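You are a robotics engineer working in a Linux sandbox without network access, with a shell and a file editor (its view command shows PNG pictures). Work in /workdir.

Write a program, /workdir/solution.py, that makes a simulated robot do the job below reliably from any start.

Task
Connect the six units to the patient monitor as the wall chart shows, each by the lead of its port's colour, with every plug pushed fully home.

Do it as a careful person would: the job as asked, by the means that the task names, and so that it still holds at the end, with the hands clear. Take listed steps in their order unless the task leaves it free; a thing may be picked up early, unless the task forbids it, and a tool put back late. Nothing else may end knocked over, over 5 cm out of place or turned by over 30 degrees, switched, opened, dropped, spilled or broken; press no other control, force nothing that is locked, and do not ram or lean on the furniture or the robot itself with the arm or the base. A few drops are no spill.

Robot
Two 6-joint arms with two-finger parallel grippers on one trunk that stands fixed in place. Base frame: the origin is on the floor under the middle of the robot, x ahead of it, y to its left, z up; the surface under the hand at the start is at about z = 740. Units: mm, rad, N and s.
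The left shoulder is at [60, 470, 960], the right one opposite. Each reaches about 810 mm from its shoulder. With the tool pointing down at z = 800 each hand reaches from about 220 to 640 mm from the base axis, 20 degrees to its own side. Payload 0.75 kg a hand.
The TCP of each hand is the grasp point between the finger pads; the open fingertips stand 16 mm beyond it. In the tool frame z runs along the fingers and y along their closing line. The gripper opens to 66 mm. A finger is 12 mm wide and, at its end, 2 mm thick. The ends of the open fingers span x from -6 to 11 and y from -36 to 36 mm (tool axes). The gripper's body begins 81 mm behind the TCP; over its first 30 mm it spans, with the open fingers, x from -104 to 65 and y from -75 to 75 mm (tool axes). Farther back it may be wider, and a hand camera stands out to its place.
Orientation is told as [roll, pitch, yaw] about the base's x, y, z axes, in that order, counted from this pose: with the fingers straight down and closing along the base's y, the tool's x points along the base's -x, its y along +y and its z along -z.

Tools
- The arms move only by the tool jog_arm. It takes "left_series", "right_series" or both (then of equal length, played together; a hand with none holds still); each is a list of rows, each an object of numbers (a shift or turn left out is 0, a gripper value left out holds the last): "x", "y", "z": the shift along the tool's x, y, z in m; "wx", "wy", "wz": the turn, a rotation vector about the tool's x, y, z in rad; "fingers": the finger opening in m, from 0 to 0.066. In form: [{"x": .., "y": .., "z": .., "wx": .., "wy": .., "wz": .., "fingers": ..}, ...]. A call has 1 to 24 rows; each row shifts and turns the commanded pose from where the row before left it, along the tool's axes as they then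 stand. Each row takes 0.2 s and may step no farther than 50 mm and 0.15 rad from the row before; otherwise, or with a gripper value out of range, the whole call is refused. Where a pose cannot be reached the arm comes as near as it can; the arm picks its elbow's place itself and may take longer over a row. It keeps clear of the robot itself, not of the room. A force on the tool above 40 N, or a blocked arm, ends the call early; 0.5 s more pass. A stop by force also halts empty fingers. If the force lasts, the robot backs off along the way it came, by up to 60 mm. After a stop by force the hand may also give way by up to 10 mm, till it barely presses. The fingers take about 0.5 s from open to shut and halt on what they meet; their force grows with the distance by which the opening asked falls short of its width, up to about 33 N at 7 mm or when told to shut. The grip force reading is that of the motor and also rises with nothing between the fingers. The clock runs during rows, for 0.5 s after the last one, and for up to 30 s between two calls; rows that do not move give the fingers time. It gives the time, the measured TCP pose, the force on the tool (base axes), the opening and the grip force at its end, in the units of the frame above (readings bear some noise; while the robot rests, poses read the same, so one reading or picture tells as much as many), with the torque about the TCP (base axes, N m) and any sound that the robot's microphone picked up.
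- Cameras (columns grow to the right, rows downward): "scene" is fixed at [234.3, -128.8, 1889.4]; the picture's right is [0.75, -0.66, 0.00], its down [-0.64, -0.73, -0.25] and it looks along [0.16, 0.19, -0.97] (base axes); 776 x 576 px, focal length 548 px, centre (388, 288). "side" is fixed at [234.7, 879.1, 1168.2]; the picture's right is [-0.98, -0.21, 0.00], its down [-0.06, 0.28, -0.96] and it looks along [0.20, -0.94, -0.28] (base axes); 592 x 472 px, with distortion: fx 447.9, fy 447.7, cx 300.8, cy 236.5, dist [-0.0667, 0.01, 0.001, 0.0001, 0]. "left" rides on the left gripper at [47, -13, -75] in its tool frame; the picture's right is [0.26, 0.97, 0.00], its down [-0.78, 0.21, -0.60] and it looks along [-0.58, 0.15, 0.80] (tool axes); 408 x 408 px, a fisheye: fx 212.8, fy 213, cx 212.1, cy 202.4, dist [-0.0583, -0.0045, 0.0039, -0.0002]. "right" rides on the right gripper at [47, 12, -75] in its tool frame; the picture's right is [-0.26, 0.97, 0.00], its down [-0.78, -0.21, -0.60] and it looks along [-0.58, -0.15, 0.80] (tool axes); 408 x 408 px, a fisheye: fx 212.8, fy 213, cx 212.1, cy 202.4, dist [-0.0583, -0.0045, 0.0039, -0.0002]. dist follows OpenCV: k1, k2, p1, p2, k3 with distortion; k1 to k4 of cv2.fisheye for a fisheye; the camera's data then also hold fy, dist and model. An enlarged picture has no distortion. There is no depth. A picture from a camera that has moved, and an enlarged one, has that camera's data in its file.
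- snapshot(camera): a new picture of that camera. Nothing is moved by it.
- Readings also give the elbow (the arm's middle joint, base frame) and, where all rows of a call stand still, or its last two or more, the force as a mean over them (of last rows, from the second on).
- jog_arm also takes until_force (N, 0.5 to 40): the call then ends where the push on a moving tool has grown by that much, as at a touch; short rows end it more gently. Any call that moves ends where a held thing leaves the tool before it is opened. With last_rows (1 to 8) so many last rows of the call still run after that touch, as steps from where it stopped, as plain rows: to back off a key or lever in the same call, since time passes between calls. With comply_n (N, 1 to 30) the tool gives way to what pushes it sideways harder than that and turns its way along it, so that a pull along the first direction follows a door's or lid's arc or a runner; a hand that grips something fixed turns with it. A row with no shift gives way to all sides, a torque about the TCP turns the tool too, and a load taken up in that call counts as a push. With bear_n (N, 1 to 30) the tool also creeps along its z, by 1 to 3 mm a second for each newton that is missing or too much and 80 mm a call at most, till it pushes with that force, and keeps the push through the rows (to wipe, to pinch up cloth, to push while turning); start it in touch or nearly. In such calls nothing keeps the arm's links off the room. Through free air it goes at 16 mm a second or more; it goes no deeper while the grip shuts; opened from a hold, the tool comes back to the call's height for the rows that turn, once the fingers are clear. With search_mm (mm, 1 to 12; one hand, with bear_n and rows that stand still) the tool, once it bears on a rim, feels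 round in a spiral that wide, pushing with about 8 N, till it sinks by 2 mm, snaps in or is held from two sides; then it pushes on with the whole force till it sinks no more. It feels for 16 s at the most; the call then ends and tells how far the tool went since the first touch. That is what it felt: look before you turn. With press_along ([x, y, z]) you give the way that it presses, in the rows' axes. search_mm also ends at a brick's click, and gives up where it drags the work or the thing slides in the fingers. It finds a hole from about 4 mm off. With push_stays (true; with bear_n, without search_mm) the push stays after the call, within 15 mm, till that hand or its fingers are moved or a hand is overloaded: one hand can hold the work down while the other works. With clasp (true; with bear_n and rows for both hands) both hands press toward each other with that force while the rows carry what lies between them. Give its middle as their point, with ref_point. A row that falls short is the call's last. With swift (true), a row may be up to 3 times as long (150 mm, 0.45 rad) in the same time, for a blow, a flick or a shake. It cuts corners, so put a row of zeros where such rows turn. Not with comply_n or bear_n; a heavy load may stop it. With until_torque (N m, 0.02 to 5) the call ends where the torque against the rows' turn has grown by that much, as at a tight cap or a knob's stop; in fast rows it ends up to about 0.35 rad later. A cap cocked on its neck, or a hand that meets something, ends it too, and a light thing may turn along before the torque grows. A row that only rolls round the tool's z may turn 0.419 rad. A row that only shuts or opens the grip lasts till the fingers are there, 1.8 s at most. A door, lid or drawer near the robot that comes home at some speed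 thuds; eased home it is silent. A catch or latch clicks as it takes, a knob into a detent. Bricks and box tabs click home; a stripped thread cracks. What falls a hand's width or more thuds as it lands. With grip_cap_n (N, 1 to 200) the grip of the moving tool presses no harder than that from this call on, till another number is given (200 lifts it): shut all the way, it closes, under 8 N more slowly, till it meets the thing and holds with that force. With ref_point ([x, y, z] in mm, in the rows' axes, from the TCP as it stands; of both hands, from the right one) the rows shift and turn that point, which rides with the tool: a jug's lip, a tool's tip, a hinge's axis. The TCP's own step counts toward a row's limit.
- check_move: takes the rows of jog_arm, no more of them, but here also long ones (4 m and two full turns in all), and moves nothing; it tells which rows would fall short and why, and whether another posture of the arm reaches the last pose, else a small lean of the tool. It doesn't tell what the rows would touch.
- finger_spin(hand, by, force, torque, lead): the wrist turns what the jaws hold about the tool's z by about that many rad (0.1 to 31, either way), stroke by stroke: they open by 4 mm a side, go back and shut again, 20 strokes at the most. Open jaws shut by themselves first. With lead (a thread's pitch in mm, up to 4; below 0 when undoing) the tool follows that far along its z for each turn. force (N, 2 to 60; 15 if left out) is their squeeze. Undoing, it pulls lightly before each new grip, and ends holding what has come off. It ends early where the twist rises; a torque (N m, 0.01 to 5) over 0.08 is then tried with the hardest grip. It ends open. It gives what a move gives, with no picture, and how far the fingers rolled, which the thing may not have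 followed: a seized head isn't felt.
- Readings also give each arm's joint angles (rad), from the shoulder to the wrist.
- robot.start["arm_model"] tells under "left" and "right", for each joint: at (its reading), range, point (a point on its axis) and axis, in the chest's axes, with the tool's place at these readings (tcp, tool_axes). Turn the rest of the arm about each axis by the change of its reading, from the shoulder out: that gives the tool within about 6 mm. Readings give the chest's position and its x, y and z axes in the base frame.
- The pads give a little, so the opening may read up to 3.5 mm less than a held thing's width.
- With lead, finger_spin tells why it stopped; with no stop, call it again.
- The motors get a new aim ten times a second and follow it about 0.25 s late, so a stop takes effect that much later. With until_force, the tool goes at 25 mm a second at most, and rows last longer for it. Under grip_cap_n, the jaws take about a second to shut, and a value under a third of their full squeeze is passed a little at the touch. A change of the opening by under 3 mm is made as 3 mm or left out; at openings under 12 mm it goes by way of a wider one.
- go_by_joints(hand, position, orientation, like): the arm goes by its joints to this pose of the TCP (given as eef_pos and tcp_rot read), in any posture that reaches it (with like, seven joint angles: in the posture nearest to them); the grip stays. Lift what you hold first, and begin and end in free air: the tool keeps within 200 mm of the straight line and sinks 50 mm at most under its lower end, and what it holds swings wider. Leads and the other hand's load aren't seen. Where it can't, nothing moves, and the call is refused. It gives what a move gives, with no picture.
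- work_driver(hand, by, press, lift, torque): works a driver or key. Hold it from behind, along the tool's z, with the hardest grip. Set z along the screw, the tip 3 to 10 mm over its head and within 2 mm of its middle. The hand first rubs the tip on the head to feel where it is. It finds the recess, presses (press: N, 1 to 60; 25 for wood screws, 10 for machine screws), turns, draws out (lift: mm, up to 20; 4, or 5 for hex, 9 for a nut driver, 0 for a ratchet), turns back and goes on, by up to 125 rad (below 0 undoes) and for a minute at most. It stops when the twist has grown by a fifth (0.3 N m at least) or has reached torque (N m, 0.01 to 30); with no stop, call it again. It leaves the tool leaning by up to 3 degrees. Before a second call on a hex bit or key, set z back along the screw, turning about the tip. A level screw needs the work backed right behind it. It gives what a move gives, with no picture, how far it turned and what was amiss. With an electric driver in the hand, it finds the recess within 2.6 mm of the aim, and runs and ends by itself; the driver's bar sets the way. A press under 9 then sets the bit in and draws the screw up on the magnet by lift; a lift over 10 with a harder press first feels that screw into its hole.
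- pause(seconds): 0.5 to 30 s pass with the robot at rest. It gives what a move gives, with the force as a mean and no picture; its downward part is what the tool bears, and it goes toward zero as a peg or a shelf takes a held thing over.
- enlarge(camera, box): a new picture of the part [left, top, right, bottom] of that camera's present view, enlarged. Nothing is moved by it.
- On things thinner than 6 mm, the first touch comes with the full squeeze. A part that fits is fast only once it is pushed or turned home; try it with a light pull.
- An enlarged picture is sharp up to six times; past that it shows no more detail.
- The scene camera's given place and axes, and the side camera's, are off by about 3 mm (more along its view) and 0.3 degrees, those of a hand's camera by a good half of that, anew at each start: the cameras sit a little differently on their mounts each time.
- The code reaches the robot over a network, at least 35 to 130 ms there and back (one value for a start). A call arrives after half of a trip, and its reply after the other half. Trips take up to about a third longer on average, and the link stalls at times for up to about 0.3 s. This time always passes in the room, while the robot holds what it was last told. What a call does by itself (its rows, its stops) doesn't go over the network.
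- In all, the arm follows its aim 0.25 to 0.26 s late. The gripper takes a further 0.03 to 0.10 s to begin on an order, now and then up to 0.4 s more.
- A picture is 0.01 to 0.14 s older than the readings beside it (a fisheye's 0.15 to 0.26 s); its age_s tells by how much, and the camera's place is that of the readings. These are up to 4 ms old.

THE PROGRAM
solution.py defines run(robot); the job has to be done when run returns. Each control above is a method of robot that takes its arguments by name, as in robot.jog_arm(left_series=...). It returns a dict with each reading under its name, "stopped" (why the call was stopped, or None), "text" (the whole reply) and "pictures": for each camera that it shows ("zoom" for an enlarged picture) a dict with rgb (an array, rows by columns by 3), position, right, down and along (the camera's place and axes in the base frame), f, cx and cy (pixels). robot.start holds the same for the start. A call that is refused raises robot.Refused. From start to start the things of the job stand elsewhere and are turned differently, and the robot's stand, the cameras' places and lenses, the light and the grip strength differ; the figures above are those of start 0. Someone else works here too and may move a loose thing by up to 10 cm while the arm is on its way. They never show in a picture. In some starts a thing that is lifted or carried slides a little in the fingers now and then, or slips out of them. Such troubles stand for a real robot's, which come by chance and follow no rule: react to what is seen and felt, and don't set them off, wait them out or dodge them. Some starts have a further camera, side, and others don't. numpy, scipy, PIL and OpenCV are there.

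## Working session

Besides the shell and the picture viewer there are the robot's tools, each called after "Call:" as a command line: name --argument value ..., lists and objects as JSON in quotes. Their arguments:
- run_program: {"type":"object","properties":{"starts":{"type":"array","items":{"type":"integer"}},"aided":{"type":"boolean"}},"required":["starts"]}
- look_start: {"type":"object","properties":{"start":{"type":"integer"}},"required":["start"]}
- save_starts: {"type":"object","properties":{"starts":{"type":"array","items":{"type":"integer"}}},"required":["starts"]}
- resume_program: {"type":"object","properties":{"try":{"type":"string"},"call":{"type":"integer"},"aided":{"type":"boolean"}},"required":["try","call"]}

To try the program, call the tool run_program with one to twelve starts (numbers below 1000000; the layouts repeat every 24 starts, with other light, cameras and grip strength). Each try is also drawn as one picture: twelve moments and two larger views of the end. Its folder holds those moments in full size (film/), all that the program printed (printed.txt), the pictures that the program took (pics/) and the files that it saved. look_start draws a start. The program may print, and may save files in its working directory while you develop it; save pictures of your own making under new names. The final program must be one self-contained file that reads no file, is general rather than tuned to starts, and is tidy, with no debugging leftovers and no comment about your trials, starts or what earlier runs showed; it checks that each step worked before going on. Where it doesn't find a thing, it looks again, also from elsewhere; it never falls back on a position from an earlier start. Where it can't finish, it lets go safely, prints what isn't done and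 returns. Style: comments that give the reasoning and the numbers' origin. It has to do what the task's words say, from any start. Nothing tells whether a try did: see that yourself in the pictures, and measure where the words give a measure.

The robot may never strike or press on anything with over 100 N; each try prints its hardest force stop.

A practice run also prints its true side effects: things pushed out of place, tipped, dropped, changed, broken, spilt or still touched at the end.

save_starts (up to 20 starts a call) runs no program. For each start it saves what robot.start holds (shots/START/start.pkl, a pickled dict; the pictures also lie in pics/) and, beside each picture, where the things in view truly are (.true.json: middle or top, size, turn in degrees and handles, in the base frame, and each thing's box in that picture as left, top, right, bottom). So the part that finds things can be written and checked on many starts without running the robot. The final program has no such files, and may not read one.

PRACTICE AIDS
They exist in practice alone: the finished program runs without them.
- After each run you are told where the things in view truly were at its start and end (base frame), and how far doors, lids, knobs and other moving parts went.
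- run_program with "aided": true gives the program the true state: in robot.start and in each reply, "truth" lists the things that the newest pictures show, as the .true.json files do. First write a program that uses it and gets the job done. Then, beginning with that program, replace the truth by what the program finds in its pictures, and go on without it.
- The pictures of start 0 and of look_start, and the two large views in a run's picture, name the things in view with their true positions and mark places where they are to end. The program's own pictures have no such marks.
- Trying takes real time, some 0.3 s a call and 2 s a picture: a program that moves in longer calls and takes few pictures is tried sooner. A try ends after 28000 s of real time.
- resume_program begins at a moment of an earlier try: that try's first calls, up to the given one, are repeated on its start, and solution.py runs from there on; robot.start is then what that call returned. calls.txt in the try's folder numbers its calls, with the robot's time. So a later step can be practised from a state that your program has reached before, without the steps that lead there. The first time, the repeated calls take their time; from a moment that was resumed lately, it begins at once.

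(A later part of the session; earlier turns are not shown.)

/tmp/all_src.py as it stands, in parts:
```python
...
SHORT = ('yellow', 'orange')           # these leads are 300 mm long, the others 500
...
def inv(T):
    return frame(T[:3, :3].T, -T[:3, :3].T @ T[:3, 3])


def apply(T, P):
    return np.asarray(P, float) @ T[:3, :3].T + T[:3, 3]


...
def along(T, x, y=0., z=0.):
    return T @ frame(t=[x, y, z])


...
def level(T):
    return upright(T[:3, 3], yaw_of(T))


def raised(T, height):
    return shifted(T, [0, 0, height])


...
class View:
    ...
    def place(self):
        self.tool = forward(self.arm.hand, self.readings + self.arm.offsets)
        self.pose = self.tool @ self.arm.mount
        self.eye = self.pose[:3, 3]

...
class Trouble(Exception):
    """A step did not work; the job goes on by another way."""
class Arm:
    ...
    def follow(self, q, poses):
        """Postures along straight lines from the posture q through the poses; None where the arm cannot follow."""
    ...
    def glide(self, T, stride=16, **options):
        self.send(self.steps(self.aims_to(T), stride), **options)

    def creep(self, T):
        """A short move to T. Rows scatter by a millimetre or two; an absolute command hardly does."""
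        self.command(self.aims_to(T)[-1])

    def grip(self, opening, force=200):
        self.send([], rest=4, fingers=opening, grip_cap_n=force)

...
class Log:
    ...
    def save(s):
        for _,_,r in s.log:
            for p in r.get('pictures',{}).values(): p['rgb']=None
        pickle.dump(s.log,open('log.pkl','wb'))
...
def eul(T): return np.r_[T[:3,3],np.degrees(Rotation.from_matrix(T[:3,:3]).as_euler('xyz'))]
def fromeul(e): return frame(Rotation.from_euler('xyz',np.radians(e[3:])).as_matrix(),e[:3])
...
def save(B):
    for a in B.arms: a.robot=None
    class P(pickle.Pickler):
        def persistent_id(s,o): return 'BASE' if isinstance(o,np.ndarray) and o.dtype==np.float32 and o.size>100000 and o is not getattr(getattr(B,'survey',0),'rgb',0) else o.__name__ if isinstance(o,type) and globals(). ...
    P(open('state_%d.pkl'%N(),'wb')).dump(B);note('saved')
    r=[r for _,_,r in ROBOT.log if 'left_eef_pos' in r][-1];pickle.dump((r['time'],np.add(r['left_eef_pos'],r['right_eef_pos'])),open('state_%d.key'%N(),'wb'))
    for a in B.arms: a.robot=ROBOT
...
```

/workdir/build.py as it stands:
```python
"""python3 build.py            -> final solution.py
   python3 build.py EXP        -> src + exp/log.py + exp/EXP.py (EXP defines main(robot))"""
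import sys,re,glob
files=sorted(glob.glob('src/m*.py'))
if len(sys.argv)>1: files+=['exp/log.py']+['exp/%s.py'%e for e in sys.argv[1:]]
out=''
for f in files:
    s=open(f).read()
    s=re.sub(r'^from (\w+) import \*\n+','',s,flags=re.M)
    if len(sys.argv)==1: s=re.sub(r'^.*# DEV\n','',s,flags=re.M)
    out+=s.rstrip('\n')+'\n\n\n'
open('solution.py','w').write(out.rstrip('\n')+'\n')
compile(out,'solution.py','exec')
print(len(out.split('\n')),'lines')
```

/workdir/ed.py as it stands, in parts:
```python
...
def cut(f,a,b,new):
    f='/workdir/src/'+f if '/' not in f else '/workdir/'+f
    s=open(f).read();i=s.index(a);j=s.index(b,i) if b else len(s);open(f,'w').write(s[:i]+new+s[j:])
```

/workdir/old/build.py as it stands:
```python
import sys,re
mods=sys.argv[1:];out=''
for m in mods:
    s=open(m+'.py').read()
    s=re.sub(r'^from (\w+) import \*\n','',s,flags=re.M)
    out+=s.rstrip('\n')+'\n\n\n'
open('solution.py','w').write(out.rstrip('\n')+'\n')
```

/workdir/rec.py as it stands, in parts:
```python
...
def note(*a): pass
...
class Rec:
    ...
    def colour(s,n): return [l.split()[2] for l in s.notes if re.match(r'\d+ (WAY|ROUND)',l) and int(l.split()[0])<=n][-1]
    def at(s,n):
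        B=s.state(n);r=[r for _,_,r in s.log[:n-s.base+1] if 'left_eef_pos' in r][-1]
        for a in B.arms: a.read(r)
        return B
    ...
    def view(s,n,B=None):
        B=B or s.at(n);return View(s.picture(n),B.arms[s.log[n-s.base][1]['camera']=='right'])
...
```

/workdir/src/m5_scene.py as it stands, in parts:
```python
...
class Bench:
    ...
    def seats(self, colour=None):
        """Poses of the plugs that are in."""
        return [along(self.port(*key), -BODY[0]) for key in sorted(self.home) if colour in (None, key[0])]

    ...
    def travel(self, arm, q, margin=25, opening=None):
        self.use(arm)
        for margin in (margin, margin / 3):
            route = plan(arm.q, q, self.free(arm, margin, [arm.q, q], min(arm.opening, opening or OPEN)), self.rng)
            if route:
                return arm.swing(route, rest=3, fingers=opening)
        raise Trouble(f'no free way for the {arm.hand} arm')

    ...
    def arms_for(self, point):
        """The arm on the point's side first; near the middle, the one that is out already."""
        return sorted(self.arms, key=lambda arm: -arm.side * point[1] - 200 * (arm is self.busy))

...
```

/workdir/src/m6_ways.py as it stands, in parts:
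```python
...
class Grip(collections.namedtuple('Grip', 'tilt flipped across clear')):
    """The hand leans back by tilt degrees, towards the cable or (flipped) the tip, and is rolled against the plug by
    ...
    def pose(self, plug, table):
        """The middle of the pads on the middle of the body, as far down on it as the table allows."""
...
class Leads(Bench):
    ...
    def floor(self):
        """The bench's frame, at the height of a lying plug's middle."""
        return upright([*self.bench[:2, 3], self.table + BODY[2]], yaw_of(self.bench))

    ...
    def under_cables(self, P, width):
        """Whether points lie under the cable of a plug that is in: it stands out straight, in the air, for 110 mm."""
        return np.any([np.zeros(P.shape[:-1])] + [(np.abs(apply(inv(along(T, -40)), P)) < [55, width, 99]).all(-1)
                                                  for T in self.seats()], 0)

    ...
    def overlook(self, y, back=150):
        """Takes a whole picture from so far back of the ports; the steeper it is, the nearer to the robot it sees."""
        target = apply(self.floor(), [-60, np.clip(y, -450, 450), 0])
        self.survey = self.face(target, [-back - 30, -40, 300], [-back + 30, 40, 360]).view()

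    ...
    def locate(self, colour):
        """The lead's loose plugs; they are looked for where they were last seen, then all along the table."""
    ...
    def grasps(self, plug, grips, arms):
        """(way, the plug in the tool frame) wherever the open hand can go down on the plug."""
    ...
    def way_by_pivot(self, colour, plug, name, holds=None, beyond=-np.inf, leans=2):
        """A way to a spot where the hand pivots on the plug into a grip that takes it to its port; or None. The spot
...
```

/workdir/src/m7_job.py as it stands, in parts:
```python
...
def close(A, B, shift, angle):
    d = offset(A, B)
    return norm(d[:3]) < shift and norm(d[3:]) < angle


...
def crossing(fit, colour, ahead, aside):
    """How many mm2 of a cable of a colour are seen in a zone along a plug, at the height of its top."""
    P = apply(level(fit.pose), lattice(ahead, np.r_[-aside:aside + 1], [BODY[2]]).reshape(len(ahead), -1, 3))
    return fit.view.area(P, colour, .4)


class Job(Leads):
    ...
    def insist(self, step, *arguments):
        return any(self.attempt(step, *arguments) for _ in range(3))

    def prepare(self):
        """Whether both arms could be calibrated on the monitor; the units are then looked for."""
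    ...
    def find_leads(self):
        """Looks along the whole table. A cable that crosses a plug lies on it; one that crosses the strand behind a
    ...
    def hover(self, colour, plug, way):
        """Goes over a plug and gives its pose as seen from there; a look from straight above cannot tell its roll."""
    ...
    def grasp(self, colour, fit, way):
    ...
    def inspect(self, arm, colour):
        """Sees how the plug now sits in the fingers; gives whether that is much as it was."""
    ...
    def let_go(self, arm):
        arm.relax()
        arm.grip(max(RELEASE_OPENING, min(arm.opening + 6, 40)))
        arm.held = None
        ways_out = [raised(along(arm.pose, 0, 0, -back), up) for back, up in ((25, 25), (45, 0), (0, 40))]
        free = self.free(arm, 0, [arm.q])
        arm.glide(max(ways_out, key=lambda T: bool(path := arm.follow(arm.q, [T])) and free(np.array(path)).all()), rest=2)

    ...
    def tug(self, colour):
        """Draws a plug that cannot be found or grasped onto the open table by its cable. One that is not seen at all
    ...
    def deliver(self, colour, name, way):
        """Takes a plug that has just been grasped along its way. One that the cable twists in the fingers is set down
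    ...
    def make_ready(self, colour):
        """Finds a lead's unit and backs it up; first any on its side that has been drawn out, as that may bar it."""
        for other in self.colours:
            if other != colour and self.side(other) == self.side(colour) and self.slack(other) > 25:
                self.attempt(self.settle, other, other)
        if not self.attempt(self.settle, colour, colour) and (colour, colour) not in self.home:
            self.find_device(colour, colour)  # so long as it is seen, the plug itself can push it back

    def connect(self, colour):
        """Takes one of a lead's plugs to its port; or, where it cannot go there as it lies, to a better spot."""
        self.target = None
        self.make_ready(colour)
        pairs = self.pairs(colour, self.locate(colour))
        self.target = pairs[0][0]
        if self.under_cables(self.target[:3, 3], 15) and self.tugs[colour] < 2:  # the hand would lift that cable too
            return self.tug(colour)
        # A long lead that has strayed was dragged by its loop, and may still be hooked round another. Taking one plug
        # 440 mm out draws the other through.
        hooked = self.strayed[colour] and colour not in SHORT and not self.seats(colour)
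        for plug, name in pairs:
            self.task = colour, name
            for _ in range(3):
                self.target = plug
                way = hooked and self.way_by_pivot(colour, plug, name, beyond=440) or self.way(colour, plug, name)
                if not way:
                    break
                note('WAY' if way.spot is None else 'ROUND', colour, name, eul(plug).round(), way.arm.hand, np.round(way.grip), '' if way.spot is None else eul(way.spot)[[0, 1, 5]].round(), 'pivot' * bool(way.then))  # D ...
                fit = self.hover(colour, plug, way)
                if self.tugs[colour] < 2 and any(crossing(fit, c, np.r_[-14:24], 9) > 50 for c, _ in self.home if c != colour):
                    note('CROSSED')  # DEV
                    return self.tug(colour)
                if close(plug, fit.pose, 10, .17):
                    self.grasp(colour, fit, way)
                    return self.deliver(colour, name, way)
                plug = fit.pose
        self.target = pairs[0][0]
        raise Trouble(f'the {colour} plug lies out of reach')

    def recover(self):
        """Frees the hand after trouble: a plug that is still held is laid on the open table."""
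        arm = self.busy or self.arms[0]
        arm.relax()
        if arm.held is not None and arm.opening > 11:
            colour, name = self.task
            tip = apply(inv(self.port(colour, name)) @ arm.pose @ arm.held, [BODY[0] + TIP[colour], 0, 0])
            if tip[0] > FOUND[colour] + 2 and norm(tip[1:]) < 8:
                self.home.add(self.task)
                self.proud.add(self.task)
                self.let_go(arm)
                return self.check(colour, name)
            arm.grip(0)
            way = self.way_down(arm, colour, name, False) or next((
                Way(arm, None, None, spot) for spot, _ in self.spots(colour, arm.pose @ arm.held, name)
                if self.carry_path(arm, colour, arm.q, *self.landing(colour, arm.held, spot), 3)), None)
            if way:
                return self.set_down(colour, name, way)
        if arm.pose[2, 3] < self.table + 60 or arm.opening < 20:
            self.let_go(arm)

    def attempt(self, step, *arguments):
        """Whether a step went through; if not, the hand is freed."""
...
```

View /workdir/v/a.png

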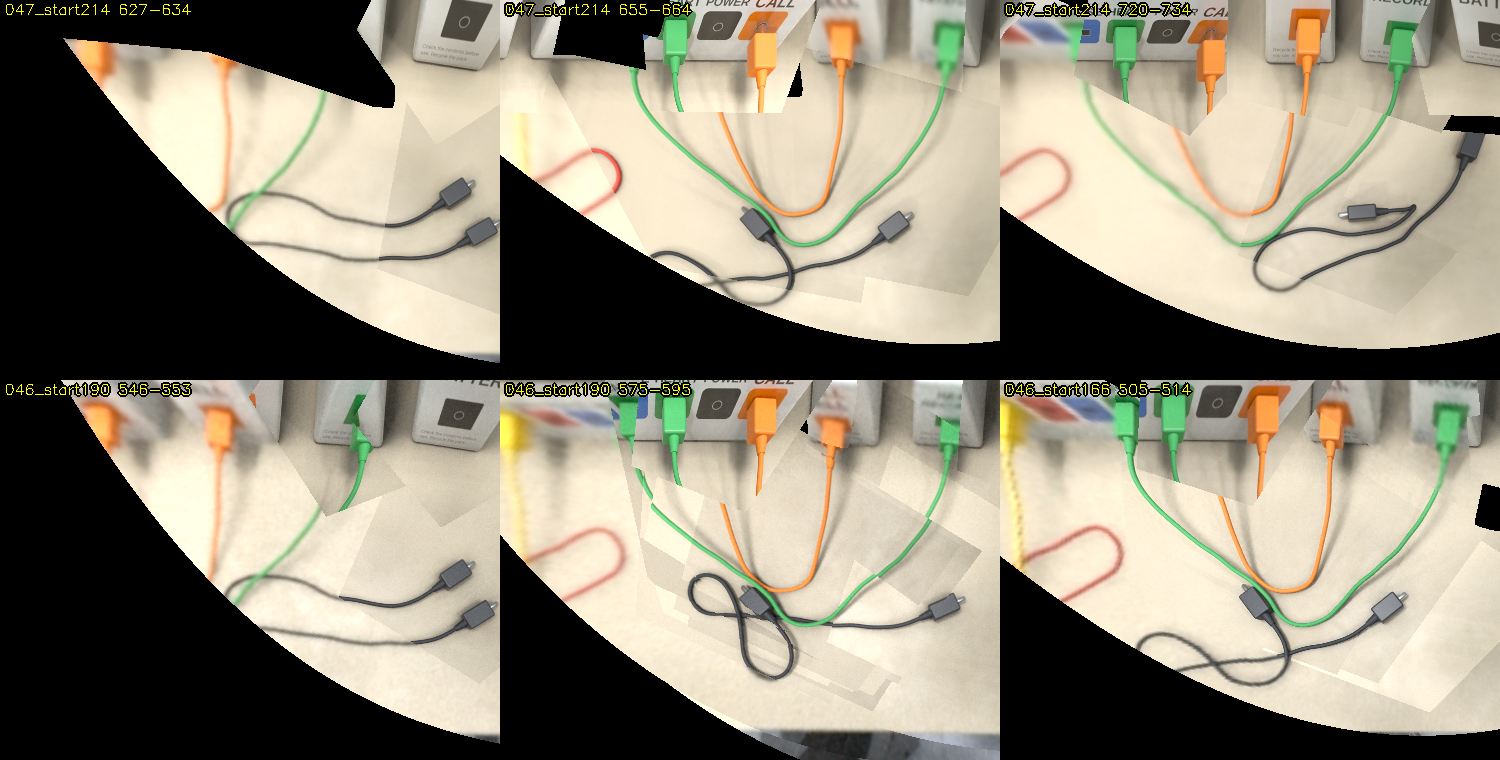

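```bash
cd /workdir; cat > e_.py <<'E'
from ed import *
cut('m7_job.py','    def connect(self, colour):','    def recover(self):','''    def choose(self, colour, plug, name):
        """A way for a plug; one that leads to a far spot is chosen anew after a look at that place.

        A long lead that has strayed was dragged by its loop, and may still be hooked round another. Taking one plug
        440 mm out draws the other through.
        """
        hooked = self.strayed[colour] and colour not in SHORT and not self.seats(colour)
        for looked in (False, True):
            way = hooked and self.way_by_pivot(colour, plug, name, beyond=440) or self.way(colour, plug, name)
            if looked or not way or way.spot is None or abs(way.spot[1, 3] - self.survey.eye[1]) < 150:
                return way
            self.overlook(apply(inv(self.floor()), way.spot[:3, 3])[1])

    def connect(self, colour):
        """Takes one of a lead's plugs to its port; or, where it cannot go there as it lies, to a better spot."""
        self.target = None
        self.make_ready(colour)
        pairs = self.pairs(colour, self.locate(colour))
        self.target = pairs[0][0]
        if self.under_cables(self.target[:3, 3], 15) and self.tugs[colour] < 2:  # the hand would lift that cable too
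            return self.tug(colour)
        for plug, name in pairs:
            self.task = colour, name
            for _ in range(3):
                self.target, way = plug, self.choose(colour, plug, name)
                if not way:
                    break
                note('WAY' if way.spot is None else 'ROUND', colour, name, eul(plug).round(), way.arm.hand, np.round(way.grip), '' if way.spot is None else eul(way.spot)[[0, 1, 5]].round(), 'pivot' * bool(way.then))  # DEV
                fit = self.hover(colour, plug, way)
                crossed = any(crossing(fit, other, np.r_[-14:24], 9) > 50 for other, _ in self.home if other != colour)
                if crossed and self.tugs[colour] < 2:
                    note('CROSSED')  # DEV
                    return self.tug(colour)
                if close(plug, fit.pose, 10, .17):
                    self.grasp(colour, fit, way)
                    return self.deliver(colour, name, way)
                plug = fit.pose
        self.target = pairs[0][0]
        raise Trouble(f'the {colour} plug lies out of reach')

''')
E
python3 e_.py; cat > exp/e18.py <<'E'
def together(B,c):
    a,b=sorted(B.locate(c),key=lambda T:-T[0,3])
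    d=apply(inv(level(a)),b[:3,3]);s=np.sign(d[1]);g=Grip(0,False,0,3)
    p0=along(level(a),0,-s*19);p1=along(level(a),0,d[1]-s*21)
    ws=[w for w,_ in B.grasps(p0,[g,g._replace(flipped=True)],B.arms_for(a[:3,3])) if w.arm.follow(w.q,[w.grip.pose(p1,B.table)])]
    if not ws: return note('cannot push',c)
    w=ws[0];A=w.arm;B.travel(A,w.q,opening=0);A.glide(raised(w.grip.pose(p0,B.table),10),rest=2);A.creep(w.grip.pose(p0,B.table))
    A.glide(w.grip.pose(p1,B.table),stride=6,rest=2);A.glide(raised(A.pose,50),rest=2)
    P=B.locate(c)
    if len(P)<2: return note('one only',c)
    a,b=sorted(P,key=lambda T:-T[0,3]);note('ROUND twin at',c,apply(inv(level(a)),b[:3,3]).round(1))
    w=B.way(c,a,'monitor');note('ROUND',w and np.round(w.grip))
    if not w: return
    B.task=c,'monitor';B.grasp(c,B.hover(c,a,w),w);note('HOME grasped');B.inspect(w.arm,c);B.let_go(w.arm)
def main(robot):
    B=Job(robot);B.prepare();B.find_leads()
    B.insist(B.unlink)
    save(B)
    for y in (200,-200)[::int(B.busy.side)]: B.overlook(y)
    note('ORDER looked')
    for c in ('black','red'): B.attempt(together,B,c)
E
python3 build.py common e18
export OMP_NUM_THREADS=1; cat > t75.py <<'E'
from rec import *
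for run,n in (('047_start214',667),('047_start201',1095),('047_start191',570),('047_start191',660),('047_start215',434),('046_start190',599),('046_start190',668)):
    R=Rec(run);l=[l for l in R.notes if ' standoff ' in l and int(l.split()[0])<=n][-1];n=int(l.split()[0]);B=R.at(n)
    class F: pose=fromeul(np.array(re.findall(r'\[([^\]]*)\]',l)[1].split(),float));view=R.view(n,B)
    print(run,n,{c:[int(crossing(F,c,np.r_[-14:24],a)) for a in (7,9,16)] for c in {c for c,_ in B.home} if c!=R.colour(n)})
E
python3 t75.py
```

```text
2623 lines
047_start214 667 {'yellow': [0, 0, 0], 'green': [0, 0, 66], 'orange': [0, 0, 0]}
047_start201 1095 {'green': [0, 0, 0], 'yellow': [0, 0, 0], 'red': [0, 0, 0], 'orange': [0, 0, 0], 'black': [0, 0, 71]}
047_start191 570 {'yellow': [0, 0, 0], 'orange': [59, 77, 118]}
047_start191 660 {'yellow': [0, 0, 0], 'orange': [81, 100, 94]}
047_start215 434 {'yellow': [0, 0, 0], 'orange': [31, 45, 88]}
046_start190 598 {'yellow': [0, 0, 0], 'green': [0, 22, 64], 'orange': [0, 0, 11]}
046_start190 666 {'yellow': [0, 0, 0], 'green': [42, 51, 86], 'orange': [0, 0, 0]}
```

Call:
run_program --starts '[198,222,150,194,201,153,157,206,161,214,166,30]'

```text
start 198: the program ran to its end; ended at 260 s after 118 calls; force stops 0; side effects: none; picture: runs/049_start198/film.png
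truly, at the start (base frame, mm): red lead middle [316.0, 455.0, 743.0]; red plug middle [360.0, 591.0, 747.0], turned -27.0 degrees; red plug middle [401.0, 569.0, 747.0], turned -27.0 degrees; blue lead middle [407.0, 322.0, 744.0]; blue plug middle [356.0, 439.0, 747.0], turned 14.0 degrees; blue plug middle [401.0, 449.0, 747.0], turned 14.0 degrees; yellow lead middle [310.0, -17.0, 745.0]; yellow plug middle [233.0, 62.0, 747.0], turned 33.0 degrees; yellow plug middle [310.0, 89.0, 747.0], turned 15.0 degrees; orange lead middle [407.0, 240.0, 744.0]; orange plug middle [401.0, 136.0, 747.0], turned -172.0 degrees; orange plug middle [447.0, 146.0, 747.0], turned -170.0 degrees; green lead middle [429.0, -294.0, 795.0]; green plug middle [357.0, -374.0, 747.0], turned 155.0 degrees; green plug middle [398.0, -394.0, 747.0], turned 155.0 degrees; black lead middle [306.0, -100.0, 743.0]
truly, at the end (base frame, mm): red lead middle [310.0, 459.0, 743.0]; red plug middle [349.0, 596.0, 747.0], turned -19.0 degrees; red plug middle [366.0, 586.0, 747.0], turned -17.0 degrees; blue lead middle [407.0, 322.0, 744.0]; blue plug middle [356.0, 439.0, 747.0], turned 14.0 degrees; blue plug middle [401.0, 449.0, 747.0], turned 14.0 degrees; yellow lead middle [310.0, -17.0, 745.0]; yellow plug middle [233.0, 62.0, 747.0], turned 33.0 degrees; yellow plug middle [310.0, 89.0, 747.0], turned 15.0 degrees; orange lead middle [407.0, 240.0, 744.0]; orange plug middle [401.0, 136.0, 747.0], turned -172.0 degrees; orange plug middle [447.0, 146.0, 747.0], turned -170.0 degrees; green lead middle [429.0, -294.0, 795.0]; green plug middle [357.0, -374.0, 747.0], turned 155.0 degrees; green plug middle [398.0, -394.0, 747.0], turned 155.0 degrees; black lead middle [306.0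, -100.0, 743.0]
calls 118 real 499 s, in calls 336 s

start 222: the program ran to its end; ended at 314 s after 150 calls; force stops 0; side effects: none; picture: runs/049_start222/film.png
truly, at the start (base frame, mm): red lead middle [316.0, 455.0, 743.0]; red plug middle [360.0, 591.0, 747.0], turned -27.0 degrees; red plug middle [401.0, 569.0, 747.0], turned -27.0 degrees; blue lead middle [407.0, 322.0, 744.0]; blue plug middle [356.0, 439.0, 747.0], turned 14.0 degrees; blue plug middle [401.0, 449.0, 747.0], turned 14.0 degrees; yellow lead middle [310.0, -17.0, 745.0]; yellow plug middle [233.0, 62.0, 747.0], turned 33.0 degrees; yellow plug middle [310.0, 89.0, 747.0], turned 15.0 degrees; orange lead middle [407.0, 240.0, 744.0]; orange plug middle [401.0, 136.0, 747.0], turned -172.0 degrees; orange plug middle [447.0, 146.0, 747.0], turned -170.0 degrees; green lead middle [429.0, -294.0, 795.0]; green plug middle [357.0, -374.0, 747.0], turned 155.0 degrees; green plug middle [398.0, -394.0, 747.0], turned 155.0 degrees; black lead middle [306.0, -100.0, 743.0]
truly, at the end (base frame, mm): red lead middle [310.0, 458.0, 743.0]; red plug middle [350.0, 595.0, 747.0], turned -20.0 degrees; red plug middle [367.0, 585.0, 747.0], turned -16.0 degrees; blue lead middle [365.0, 307.0, 743.0]; blue plug middle [351.0, 434.0, 747.0], turned -5.0 degrees; blue plug middle [396.0, 430.0, 747.0], turned -4.0 degrees; yellow lead middle [309.0, -18.0, 745.0]; yellow plug middle [225.0, 56.0, 747.0], turned 39.0 degrees; yellow plug middle [310.0, 89.0, 747.0], turned 15.0 degrees; orange lead middle [278.0, 69.0, 750.0]; orange plug middle [317.0, -54.0, 750.0], turned -153.0 degrees; orange plug middle [355.0, 158.0, 751.0], turned -20.0 degrees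; green lead middle [429.0, -294.0, 795.0]; green plug middle [357.0, -374.0, 747.0], turned 155.0 degrees; green plug middle [398.0, -394.0, 747.0], turned 155.0 degrees; black lead middle [306.0, -100.0, 743.0]
calls 150 real 660 s, in calls 475 s

start 150: the program ran to its end; ended at 344 s after 166 calls; force stops 0; side effects: none; picture: runs/049_start150/film.png
truly, at the start (base frame, mm): red lead middle [316.0, 455.0, 743.0]; red plug middle [360.0, 591.0, 747.0], turned -27.0 degrees; red plug middle [401.0, 569.0, 747.0], turned -27.0 degrees; blue lead middle [407.0, 322.0, 744.0]; blue plug middle [356.0, 439.0, 747.0], turned 14.0 degrees; blue plug middle [401.0, 449.0, 747.0], turned 14.0 degrees; yellow lead middle [310.0, -17.0, 745.0]; yellow plug middle [233.0, 62.0, 747.0], turned 33.0 degrees; yellow plug middle [310.0, 89.0, 747.0], turned 15.0 degrees; orange lead middle [407.0, 240.0, 744.0]; orange plug middle [401.0, 136.0, 747.0], turned -172.0 degrees; orange plug middle [447.0, 146.0, 747.0], turned -170.0 degrees; green lead middle [429.0, -294.0, 795.0]; green plug middle [357.0, -374.0, 747.0], turned 155.0 degrees; green plug middle [398.0, -394.0, 747.0], turned 155.0 degrees; black lead middle [306.0, -100.0, 743.0]
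truly, at the end (base frame, mm): red lead middle [310.0, 458.0, 743.0]; red plug middle [351.0, 595.0, 747.0], turned -20.0 degrees; red plug middle [367.0, 585.0, 747.0], turned -16.0 degrees; blue lead middle [369.0, 310.0, 743.0]; blue plug middle [351.0, 436.0, 747.0], turned -4.0 degrees; blue plug middle [396.0, 437.0, 747.0], turned -4.0 degrees; yellow lead middle [309.0, -18.0, 745.0]; yellow plug middle [224.0, 55.0, 747.0], turned 39.0 degrees; yellow plug middle [310.0, 89.0, 747.0], turned 15.0 degrees; orange lead middle [280.0, 66.0, 748.0]; orange plug middle [320.0, -56.0, 751.0], turned -152.0 degrees; orange plug middle [357.0, 155.0, 750.0], turned -17.0 degrees; green lead middle [429.0, -294.0, 795.0]; green plug middle [357.0, -374.0, 747.0], turned 155.0 degrees; green plug middle [398.0, -394.0, 747.0], turned 155.0 degrees; black lead middle [306.0, -100.0, 743.0]
165 no loose red plug was found
calls 166 real 733 s, in calls 526 s

start 194: the program ran to its end; ended at 321 s after 151 calls; force stops 0; side effects: none; picture: runs/049_start194/film.png
truly, at the start (base frame, mm): red lead middle [306.0, 110.0, 743.0]; red plug middle [221.0, 225.0, 747.0], turned 27.0 degrees; red plug middle [262.0, 246.0, 747.0], turned 27.0 degrees; blue lead middle [335.0, 248.0, 743.0]; blue plug middle [304.0, 372.0, 747.0], turned 4.0 degrees; blue plug middle [350.0, 375.0, 747.0], turned 4.0 degrees; yellow lead middle [370.0, -203.0, 746.0]; yellow plug middle [279.0, -154.0, 747.0], turned 47.0 degrees; yellow plug middle [326.0, -105.0, 747.0], turned 37.0 degrees; orange lead middle [427.0, 49.0, 743.0]; orange plug middle [383.0, -45.0, 747.0], turned 168.0 degrees; orange plug middle [428.0, -54.0, 747.0], turned 168.0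 degrees; green lead middle [407.0, -306.0, 744.0]; green plug middle [343.0, -418.0, 747.0], turned 163.0 degrees; green plug middle [390.0, -437.0, 747.0], turned 165.0 degrees; black lead middle [389.0, -240.0, 745.0]
truly, at the end (base frame, mm): red lead middle [299.0, 107.0, 743.0]; red plug middle [207.0, 217.0, 747.0], turned 35.0 degrees; red plug middle [227.0, 225.0, 747.0], turned 38.0 degrees; blue lead middle [335.0, 248.0, 743.0]; blue plug middle [304.0, 372.0, 747.0], turned 4.0 degrees; blue plug middle [350.0, 375.0, 747.0], turned 4.0 degrees; yellow lead middle [318.0, -59.0, 744.0]; yellow plug middle [346.0, 74.0, 751.0], turned -24.0 degrees; yellow plug middle [395.0, -162.0, 748.0], turned -170.0 degrees; orange lead middle [427.0, 49.0, 743.0]; orange plug middle [383.0, -45.0, 747.0], turned 168.0 degrees; orange plug middle [428.0, -54.0, 747.0], turned 168.0 degrees; green lead middle [407.0, -306.0, 744.0]; green plug middle [343.0, -418.0, 747.0], turned 163.0 degrees; green plug middle [390.0, -437.0, 747.0], turned 165.0 degrees; black lead middle [390.0, -240.0, 744.0]
147 the left arm was stopped: out of reach
calls 151 real 649 s, in calls 488 s

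start 201: the program ran to its end; ended at 412 s after 189 calls; force stops 0; side effects: none; picture: runs/049_start201/film.png
truly, at the start (base frame, mm): red lead middle [293.0, 111.0, 743.0]; red plug middle [212.0, 201.0, 747.0], turned 16.0 degrees; red plug middle [256.0, 213.0, 747.0], turned 16.0 degrees; blue lead middle [347.0, 138.0, 773.0]; blue plug middle [312.0, 239.0, 747.0], turned 0.0 degrees; blue plug middle [358.0, 239.0, 747.0], turned 0.0 degrees; yellow lead middle [320.0, -78.0, 743.0]; yellow plug middle [274.0, 14.0, 747.0], turned 14.0 degrees; yellow plug middle [319.0, 25.0, 747.0], turned 14.0 degrees; orange lead middle [398.0, 74.0, 744.0]; orange plug middle [421.0, -27.0, 747.0], turned -154.0 degrees; orange plug middle [462.0, -7.0, 747.0], turned -154.0 degrees; green lead middle [371.0, -320.0, 743.0]; green plug middle [366.0, -450.0, 747.0], turned -172.0 degrees; green plug middle [412.0, -443.0, 747.0], turned -172.0 degrees; black lead middle [463.0, -177.0, 743.0]
truly, at the end (base frame, mm): red lead middle [285.0, 110.0, 743.0]; red plug middle [206.0, 199.0, 747.0], turned 20.0 degrees; red plug middle [227.0, 199.0, 747.0], turned 25.0 degrees; blue lead middle [352.0, 137.0, 773.0]; blue plug middle [312.0, 239.0, 747.0], turned 1.0 degrees; blue plug middle [359.0, 236.0, 747.0], turned 3.0 degrees; yellow lead middle [320.0, -78.0, 743.0]; yellow plug middle [274.0, 14.0, 747.0], turned 14.0 degrees; yellow plug middle [319.0, 25.0, 747.0], turned 14.0 degrees; orange lead middle [388.0, -143.0, 759.0]; orange plug middle [445.0, -237.0, 750.0], turned -166.0 degrees; orange plug middle [431.0, -26.0, 749.0], turned -71.0 degrees; green lead middle [371.0, -320.0, 743.0]; green plug middle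 [366.0, -450.0, 747.0], turned -172.0 degrees; green plug middle [412.0, -443.0, 747.0], turned -172.0 degrees; black lead middle [457.0, -172.0, 743.0]
calls 189 real 829 s, in calls 586 s

start 153: the program ran to its end; ended at 377 s after 176 calls; force stops 0; side effects: none; picture: runs/049_start153/film.png
truly, at the start (base frame, mm): red lead middle [293.0, 111.0, 743.0]; red plug middle [212.0, 201.0, 747.0], turned 16.0 degrees; red plug middle [256.0, 213.0, 747.0], turned 16.0 degrees; blue lead middle [347.0, 138.0, 773.0]; blue plug middle [312.0, 239.0, 747.0], turned 0.0 degrees; blue plug middle [358.0, 238.0, 747.0], turned 0.0 degrees; yellow lead middle [320.0, -78.0, 743.0]; yellow plug middle [274.0, 14.0, 747.0], turned 14.0 degrees; yellow plug middle [319.0, 25.0, 747.0], turned 14.0 degrees; orange lead middle [398.0, 74.0, 744.0]; orange plug middle [421.0, -27.0, 747.0], turned -154.0 degrees; orange plug middle [462.0, -7.0, 747.0], turned -154.0 degrees; green lead middle [371.0, -320.0, 743.0]; green plug middle [366.0, -450.0, 747.0], turned -172.0 degrees; green plug middle [412.0, -443.0, 747.0], turned -172.0 degrees; black lead middle [463.0, -177.0, 743.0]
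truly, at the end (base frame, mm): red lead middle [285.0, 110.0, 743.0]; red plug middle [206.0, 198.0, 747.0], turned 21.0 degrees; red plug middle [226.0, 199.0, 747.0], turned 25.0 degrees; blue lead middle [355.0, 137.0, 772.0]; blue plug middle [312.0, 238.0, 747.0], turned 4.0 degrees; blue plug middle [359.0, 236.0, 747.0], turned 3.0 degrees; yellow lead middle [320.0, -78.0, 743.0]; yellow plug middle [274.0, 14.0, 747.0], turned 14.0 degrees; yellow plug middle [319.0, 25.0, 747.0], turned 14.0 degrees; orange lead middle [387.0, -150.0, 759.0]; orange plug middle [446.0, -244.0, 750.0], turned -170.0 degrees; orange plug middle [409.0, -25.0, 749.0], turned -79.0 degrees; green lead middle [370.0, -320.0, 743.0]; green plug middle [366.0, -450.0, 747.0], turned -172.0 degrees; green plug middle [412.0, -443.0, 747.0], turned -172.0 degrees; black lead middle [456.0, -178.0, 743.0]
calls 176 real 776 s, in calls 559 s

start 157: the program ran to its end; ended at 232 s after 110 calls; force stops 0; side effects: none; picture: runs/049_start157/film.png
truly, at the start (base frame, mm): red lead middle [262.0, 114.0, 743.0]; red plug middle [263.0, 257.0, 747.0], turned -10.0 degrees; red plug middle [308.0, 249.0, 747.0], turned -10.0 degrees; blue lead middle [333.0, 199.0, 743.0]; blue plug middle [344.0, 330.0, 747.0], turned -25.0 degrees; blue plug middle [385.0, 311.0, 747.0], turned -25.0 degrees; yellow lead middle [298.0, -143.0, 743.0]; yellow plug middle [288.0, -40.0, 747.0], turned -7.0 degrees; yellow plug middle [334.0, -45.0, 747.0], turned -7.0 degrees; orange lead middle [454.0, 38.0, 743.0]; orange plug middle [420.0, -60.0, 747.0], turned 174.0 degrees; orange plug middle [466.0, -64.0, 747.0], turned 174.0 degrees; green lead middle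 [555.0, -368.0, 795.0]; green plug middle [484.0, -443.0, 747.0], turned 154.0 degrees; green plug middle [526.0, -464.0, 747.0], turned 154.0 degrees; black lead middle [412.0, -230.0, 743.0]
truly, at the end (base frame, mm): red lead middle [253.0, 116.0, 743.0]; red plug middle [249.0, 258.0, 747.0], turned -2.0 degrees; red plug middle [267.0, 254.0, 747.0], turned -2.0 degrees; blue lead middle [315.0, 201.0, 743.0]; blue plug middle [320.0, 329.0, 747.0], turned -34.0 degrees; blue plug middle [385.0, 311.0, 747.0], turned -25.0 degrees; yellow lead middle [298.0, -143.0, 743.0]; yellow plug middle [288.0, -40.0, 747.0], turned -7.0 degrees; yellow plug middle [334.0, -45.0, 747.0], turned -7.0 degrees; orange lead middle [454.0, 38.0, 743.0]; orange plug middle [420.0, -60.0, 747.0], turned 174.0 degrees; orange plug middle [466.0, -64.0, 747.0], turned 174.0 degrees; green lead middle [555.0, -368.0, 795.0]; green plug middle [484.0, -443.0, 747.0], turned 154.0 degrees; green plug middle [526.0, -464.0, 747.0], turned 154.0 degrees; black lead middle [412.0, -230.0, 743.0]
calls 110 real 412 s, in calls 306 s

start 206: the program ran to its end; ended at 358 s after 170 calls; force stops 1, the hardest at 47 N; side effects: none; picture: runs/049_start206/film.png
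truly, at the start (base frame, mm): red lead middle [248.0, 255.0, 743.0]; red plug middle [248.0, 398.0, 747.0], turned -9.0 degrees; red plug middle [294.0, 390.0, 747.0], turned -9.0 degrees; blue lead middle [449.0, 233.0, 743.0]; blue plug middle [384.0, 343.0, 747.0], turned 20.0 degrees; blue plug middle [427.0, 359.0, 747.0], turned 20.0 degrees; yellow lead middle [333.0, -136.0, 744.0]; yellow plug middle [318.0, -28.0, 747.0], turned -5.0 degrees; yellow plug middle [384.0, -47.0, 747.0], turned -12.0 degrees; orange lead middle [430.0, -3.0, 743.0]; orange plug middle [438.0, -106.0, 747.0], turned -162.0 degrees; orange plug middle [482.0, -92.0, 747.0], turned -162.0 degrees; green lead middle [351.0, -186.0, 745.0]; green plug middle [362.0, -308.0, 747.0], turned -153.0 degrees; green plug middle [403.0, -310.0, 747.0], turned -171.0 degrees; black lead middle [444.0, -237.0, 745.0]
truly, at the end (base frame, mm): red lead middle [239.0, 256.0, 743.0]; red plug middle [236.0, 399.0, 747.0], turned -2.0 degrees; red plug middle [255.0, 393.0, 747.0], turned 1.0 degrees; blue lead middle [449.0, 233.0, 743.0]; blue plug middle [384.0, 343.0, 747.0], turned 20.0 degrees; blue plug middle [427.0, 359.0, 747.0], turned 20.0 degrees; yellow lead middle [308.0, 171.0, 752.0]; yellow plug middle [338.0, 213.0, 751.0], turned 9.0 degrees; yellow plug middle [359.0, 77.0, 747.0], turned 22.0 degrees; orange lead middle [429.0, -3.0, 743.0]; orange plug middle [438.0, -106.0, 747.0], turned -161.0 degrees; orange plug middle [482.0, -92.0, 747.0], turned -162.0 degrees; green lead middle [353.0, -152.0, 743.0]; green plug middle [357.0, -281.0, 747.0], turned -166.0 degrees; green plug middle [409.0, -271.0, 747.0], turned -169.0 degrees; black lead middle [444.0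, -237.0, 744.0]
166 the left arm was stopped: stopped (left hand): the force on the tool passed its limit at 47 N (the readings are from after the stop); the commanded pose is now the measured one
calls 170 real 698 s, in calls 512 s

start 161: the program ran to its end; ended at 303 s after 133 calls; force stops 0; side effects: none; picture: runs/049_start161/film.png
truly, at the start (base frame, mm): red lead middle [413.0, 241.0, 743.0]; red plug middle [456.0, 377.0, 747.0], turned -27.0 degrees; red plug middle [497.0, 356.0, 747.0], turned -27.0 degrees; blue lead middle [465.0, 26.0, 746.0]; blue plug middle [473.0, 149.0, 747.0], turned -10.0 degrees; blue plug middle [519.0, 142.0, 747.0], turned -10.0 degrees; yellow lead middle [328.0, -243.0, 743.0]; yellow plug middle [274.0, -155.0, 747.0], turned 19.0 degrees; yellow plug middle [318.0, -140.0, 747.0], turned 19.0 degrees; orange lead middle [460.0, 19.0, 743.0]; orange plug middle [413.0, -73.0, 747.0], turned 166.0 degrees; orange plug middle [457.0, -84.0, 747.0], turned 166.0 degrees; green lead middle [438.0, -519.0, 790.0]; green plug middle [352.0, -582.0, 747.0], turned 144.0 degrees; green plug middle [390.0, -609.0, 747.0], turned 144.0 degrees; black lead middle [392.0, -303.0, 743.0]
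truly, at the end (base frame, mm): red lead middle [408.0, 243.0, 743.0]; red plug middle [448.0, 381.0, 747.0], turned -20.0 degrees; red plug middle [464.0, 370.0, 747.0], turned -16.0 degrees; blue lead middle [465.0, 26.0, 746.0]; blue plug middle [473.0, 149.0, 747.0], turned -10.0 degrees; yellow lead middle [328.0, -243.0, 743.0]; yellow plug middle [274.0, -155.0, 747.0], turned 19.0 degrees; yellow plug middle [318.0, -140.0, 747.0], turned 19.0 degrees; orange lead middle [460.0, 19.0, 743.0]; orange plug middle [413.0, -73.0, 747.0], turned 166.0 degrees; orange plug middle [457.0, -84.0, 747.0], turned 166.0 degrees; green lead middle [438.0, -519.0, 790.0]; green plug middle [352.0, -582.0, 747.0], turned 144.0 degrees; green plug middle [390.0, -609.0, 747.0], turned 144.0 degrees; black lead middle [392.0, -303.0, 743.0]; black plug middle [346.0, -438.0, 747.0], turned 171.0 degrees
132 no loose red plug was found
calls 133 real 608 s, in calls 385 s

start 214: the program ran to its end; ended at 418 s after 189 calls; force stops 1, the hardest at 40 N; side effects: none; picture: runs/049_start214/film.png
truly, at the start (base frame, mm): red lead middle [357.0, 277.0, 744.0]; red plug middle [253.0, 376.0, 747.0], turned 37.0 degrees; red plug middle [290.0, 401.0, 747.0], turned 33.0 degrees; blue lead middle [368.0, 415.0, 743.0]; blue plug middle [319.0, 533.0, 747.0], turned 12.0 degrees; blue plug middle [364.0, 543.0, 747.0], turned 12.0 degrees; yellow lead middle [326.0, 105.0, 743.0]; yellow plug middle [317.0, 208.0, 747.0], turned -8.0 degrees; yellow plug middle [363.0, 201.0, 747.0], turned -8.0 degrees; orange lead middle [399.0, 263.0, 743.0]; orange plug middle [430.0, 166.0, 747.0], turned -149.0 degrees; orange plug middle [471.0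, 188.0, 747.0], turned -148.0 degrees; green lead middle [375.0, -13.0, 743.0]; green plug middle [357.0, -142.0, 747.0], turned -178.0 degrees; green plug middle [403.0, -140.0, 747.0], turned -178.0 degrees; black lead middle [437.0, -123.0, 743.0]
truly, at the end (base frame, mm): red lead middle [352.0, 276.0, 743.0]; red plug middle [242.0, 369.0, 747.0], turned 45.0 degrees; red plug middle [262.0, 377.0, 747.0], turned 52.0 degrees; blue lead middle [368.0, 415.0, 743.0]; blue plug middle [319.0, 533.0, 747.0], turned 12.0 degrees; blue plug middle [364.0, 543.0, 747.0], turned 12.0 degrees; yellow lead middle [325.0, 105.0, 743.0]; yellow plug middle [317.0, 208.0, 747.0], turned -8.0 degrees; yellow plug middle [350.0, 203.0, 747.0], turned -1.0 degrees; orange lead middle [392.0, 19.0, 747.0]; orange plug middle [471.0, -112.0, 748.0], turned -143.0 degrees; orange plug middle [403.0, 173.0, 747.0], turned -3.0 degrees; green lead middle [375.0, -14.0, 743.0]; green plug middle [357.0, -142.0, 747.0], turned -178.0 degrees; green plug middle [403.0, -140.0, 747.0], turned -178.0 degrees; black lead middle [433.0, -122.0, 743.0]
185 the left arm was stopped: stopped (left hand): the force on the tool passed its limit at 40 N (the readings are from after the stop); the commanded pose is now the measured one
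calls 189 real 826 s, in calls 592 s

start 166: the program ran to its end; ended at 384 s after 183 calls; force stops 0; side effects: none; picture: runs/049_start166/film.png
truly, at the start (base frame, mm): red lead middle [357.0, 277.0, 744.0]; red plug middle [253.0, 376.0, 747.0], turned 37.0 degrees; red plug middle [290.0, 401.0, 747.0], turned 33.0 degrees; blue lead middle [368.0, 415.0, 743.0]; blue plug middle [319.0, 533.0, 747.0], turned 12.0 degrees; blue plug middle [364.0, 543.0, 747.0], turned 12.0 degrees; yellow lead middle [326.0, 105.0, 743.0]; yellow plug middle [317.0, 208.0, 747.0], turned -8.0 degrees; yellow plug middle [363.0, 201.0, 747.0], turned -8.0 degrees; orange lead middle [399.0, 263.0, 743.0]; orange plug middle [430.0, 166.0, 747.0], turned -149.0 degrees; orange plug middle [471.0, 188.0, 747.0], turned -148.0 degrees; green lead middle [375.0, -13.0, 743.0]; green plug middle [357.0, -142.0, 747.0], turned -178.0 degrees; green plug middle [403.0, -140.0, 747.0], turned -178.0 degrees; black lead middle [437.0, -123.0, 743.0]
truly, at the end (base frame, mm): red lead middle [344.0, 279.0, 743.0]; red plug middle [240.0, 371.0, 747.0], turned 43.0 degrees; red plug middle [258.0, 395.0, 747.0], turned 43.0 degrees; blue lead middle [368.0, 415.0, 743.0]; blue plug middle [319.0, 533.0, 747.0], turned 12.0 degrees; blue plug middle [364.0, 543.0, 747.0], turned 12.0 degrees; yellow lead middle [325.0, 105.0, 743.0]; yellow plug middle [317.0, 208.0, 747.0], turned -8.0 degrees; yellow plug middle [348.0, 203.0, 747.0], turned 1.0 degrees; orange lead middle [391.0, 20.0, 747.0]; orange plug middle [469.0, -112.0, 749.0], turned -142.0 degrees; orange plug middle [401.0, 174.0, 747.0], turned -2.0 degrees; green lead middle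 [375.0, -14.0, 743.0]; green plug middle [357.0, -142.0, 747.0], turned -178.0 degrees; green plug middle [403.0, -140.0, 747.0], turned -178.0 degrees; black lead middle [434.0, -123.0, 743.0]
178 a move of the left arm was refused: it found no way there; nothing moved
calls 182 real 801 s, in calls 559 s

start 30: the program ran to its end; ended at 296 s after 143 calls; force stops 0; side effects: none; picture: runs/049_start30/film.png
truly, at the start (base frame, mm): red lead middle [316.0, 455.0, 743.0]; red plug middle [360.0, 591.0, 747.0], turned -27.0 degrees; red plug middle [401.0, 569.0, 747.0], turned -27.0 degrees; blue lead middle [407.0, 322.0, 744.0]; blue plug middle [356.0, 439.0, 747.0], turned 14.0 degrees; blue plug middle [401.0, 449.0, 747.0], turned 14.0 degrees; yellow lead middle [310.0, -17.0, 745.0]; yellow plug middle [233.0, 62.0, 747.0], turned 33.0 degrees; yellow plug middle [310.0, 89.0, 747.0], turned 15.0 degrees; orange lead middle [407.0, 240.0, 744.0]; orange plug middle [401.0, 136.0, 747.0], turned -172.0 degrees; orange plug middle [447.0, 146.0, 747.0], turned -170.0 degrees; green lead middle [429.0, -294.0, 795.0]; green plug middle [357.0, -374.0, 747.0], turned 155.0 degrees; green plug middle [398.0, -394.0, 747.0], turned 155.0 degrees; black lead middle [306.0, -100.0, 743.0]
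truly, at the end (base frame, mm): red lead middle [310.0, 458.0, 743.0]; red plug middle [349.0, 596.0, 747.0], turned -19.0 degrees; red plug middle [365.0, 585.0, 747.0], turned -16.0 degrees; blue lead middle [363.0, 307.0, 743.0]; blue plug middle [350.0, 433.0, 747.0], turned -6.0 degrees; blue plug middle [396.0, 432.0, 747.0], turned -5.0 degrees; yellow lead middle [309.0, -17.0, 745.0]; yellow plug middle [227.0, 57.0, 747.0], turned 39.0 degrees; yellow plug middle [310.0, 89.0, 747.0], turned 15.0 degrees; orange lead middle [279.0, 70.0, 751.0]; orange plug middle [317.0, -53.0, 750.0], turned -153.0 degrees; orange plug middle [359.0, 156.0, 751.0], turned -23.0 degrees; green lead middle [429.0, -294.0, 795.0]; green plug middle [357.0, -374.0, 747.0], turned 155.0 degrees; green plug middle [398.0, -394.0, 747.0], turned 155.0 degrees; black lead middle [306.0, -100.0, 743.0]
calls 143 real 633 s, in calls 469 s
```

```bash
cd /workdir && cp -r src src_050 && python3 build.py common e11 && wc -l solution.py src/*.py && ls -d */ | head -50 && cat ev.sh nt.sh
```

```text
2618 lines
  2615 solution.py
   194 src/m1_geom.py
   474 src/m2_vision.py
   247 src/m3_arm.py
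   141 src/m4_room.py
   312 src/m5_scene.py
   499 src/m6_ways.py
   647 src/m7_job.py
  5129 total
exp/
old/
pics/
runs/
shots/
src/
src_030/
src_033/
src_036/
src_039/
src_040/
src_041/
src_042/
src_043/
src_046/
src_047/
src_050/
start0/
v/
#!/bin/bash
./nt.sh $1 $2 ${3:-99999} | grep "WAY\|ROUND\|TROUBLE\|FURTHER\|HOME\|STUCK\|MISSED\|AGAIN\|TUG\|ASKEW\|RESEAT\|ORDER${4:+\\|$4}" | sed 's/the \(left\|right\) arm was stopped: //; s/ roll 0$//' | cut -c1-125
#!/bin/bash
# nt.sh RUN from to [extra grep -v pattern]
awk -v a=$2 -v b=${3:-99999} '$1>=a && $1<=b' runs/$1/notes.txt | grep -v "  gap \|saved\|skew\|grip off${4:+\\|$4}" | sed 's/\[ */[/g; s/ *\]/]/g; s/\. / /g; s/\.\]/]/g; s/  */ /g' | cut -c1-170
```

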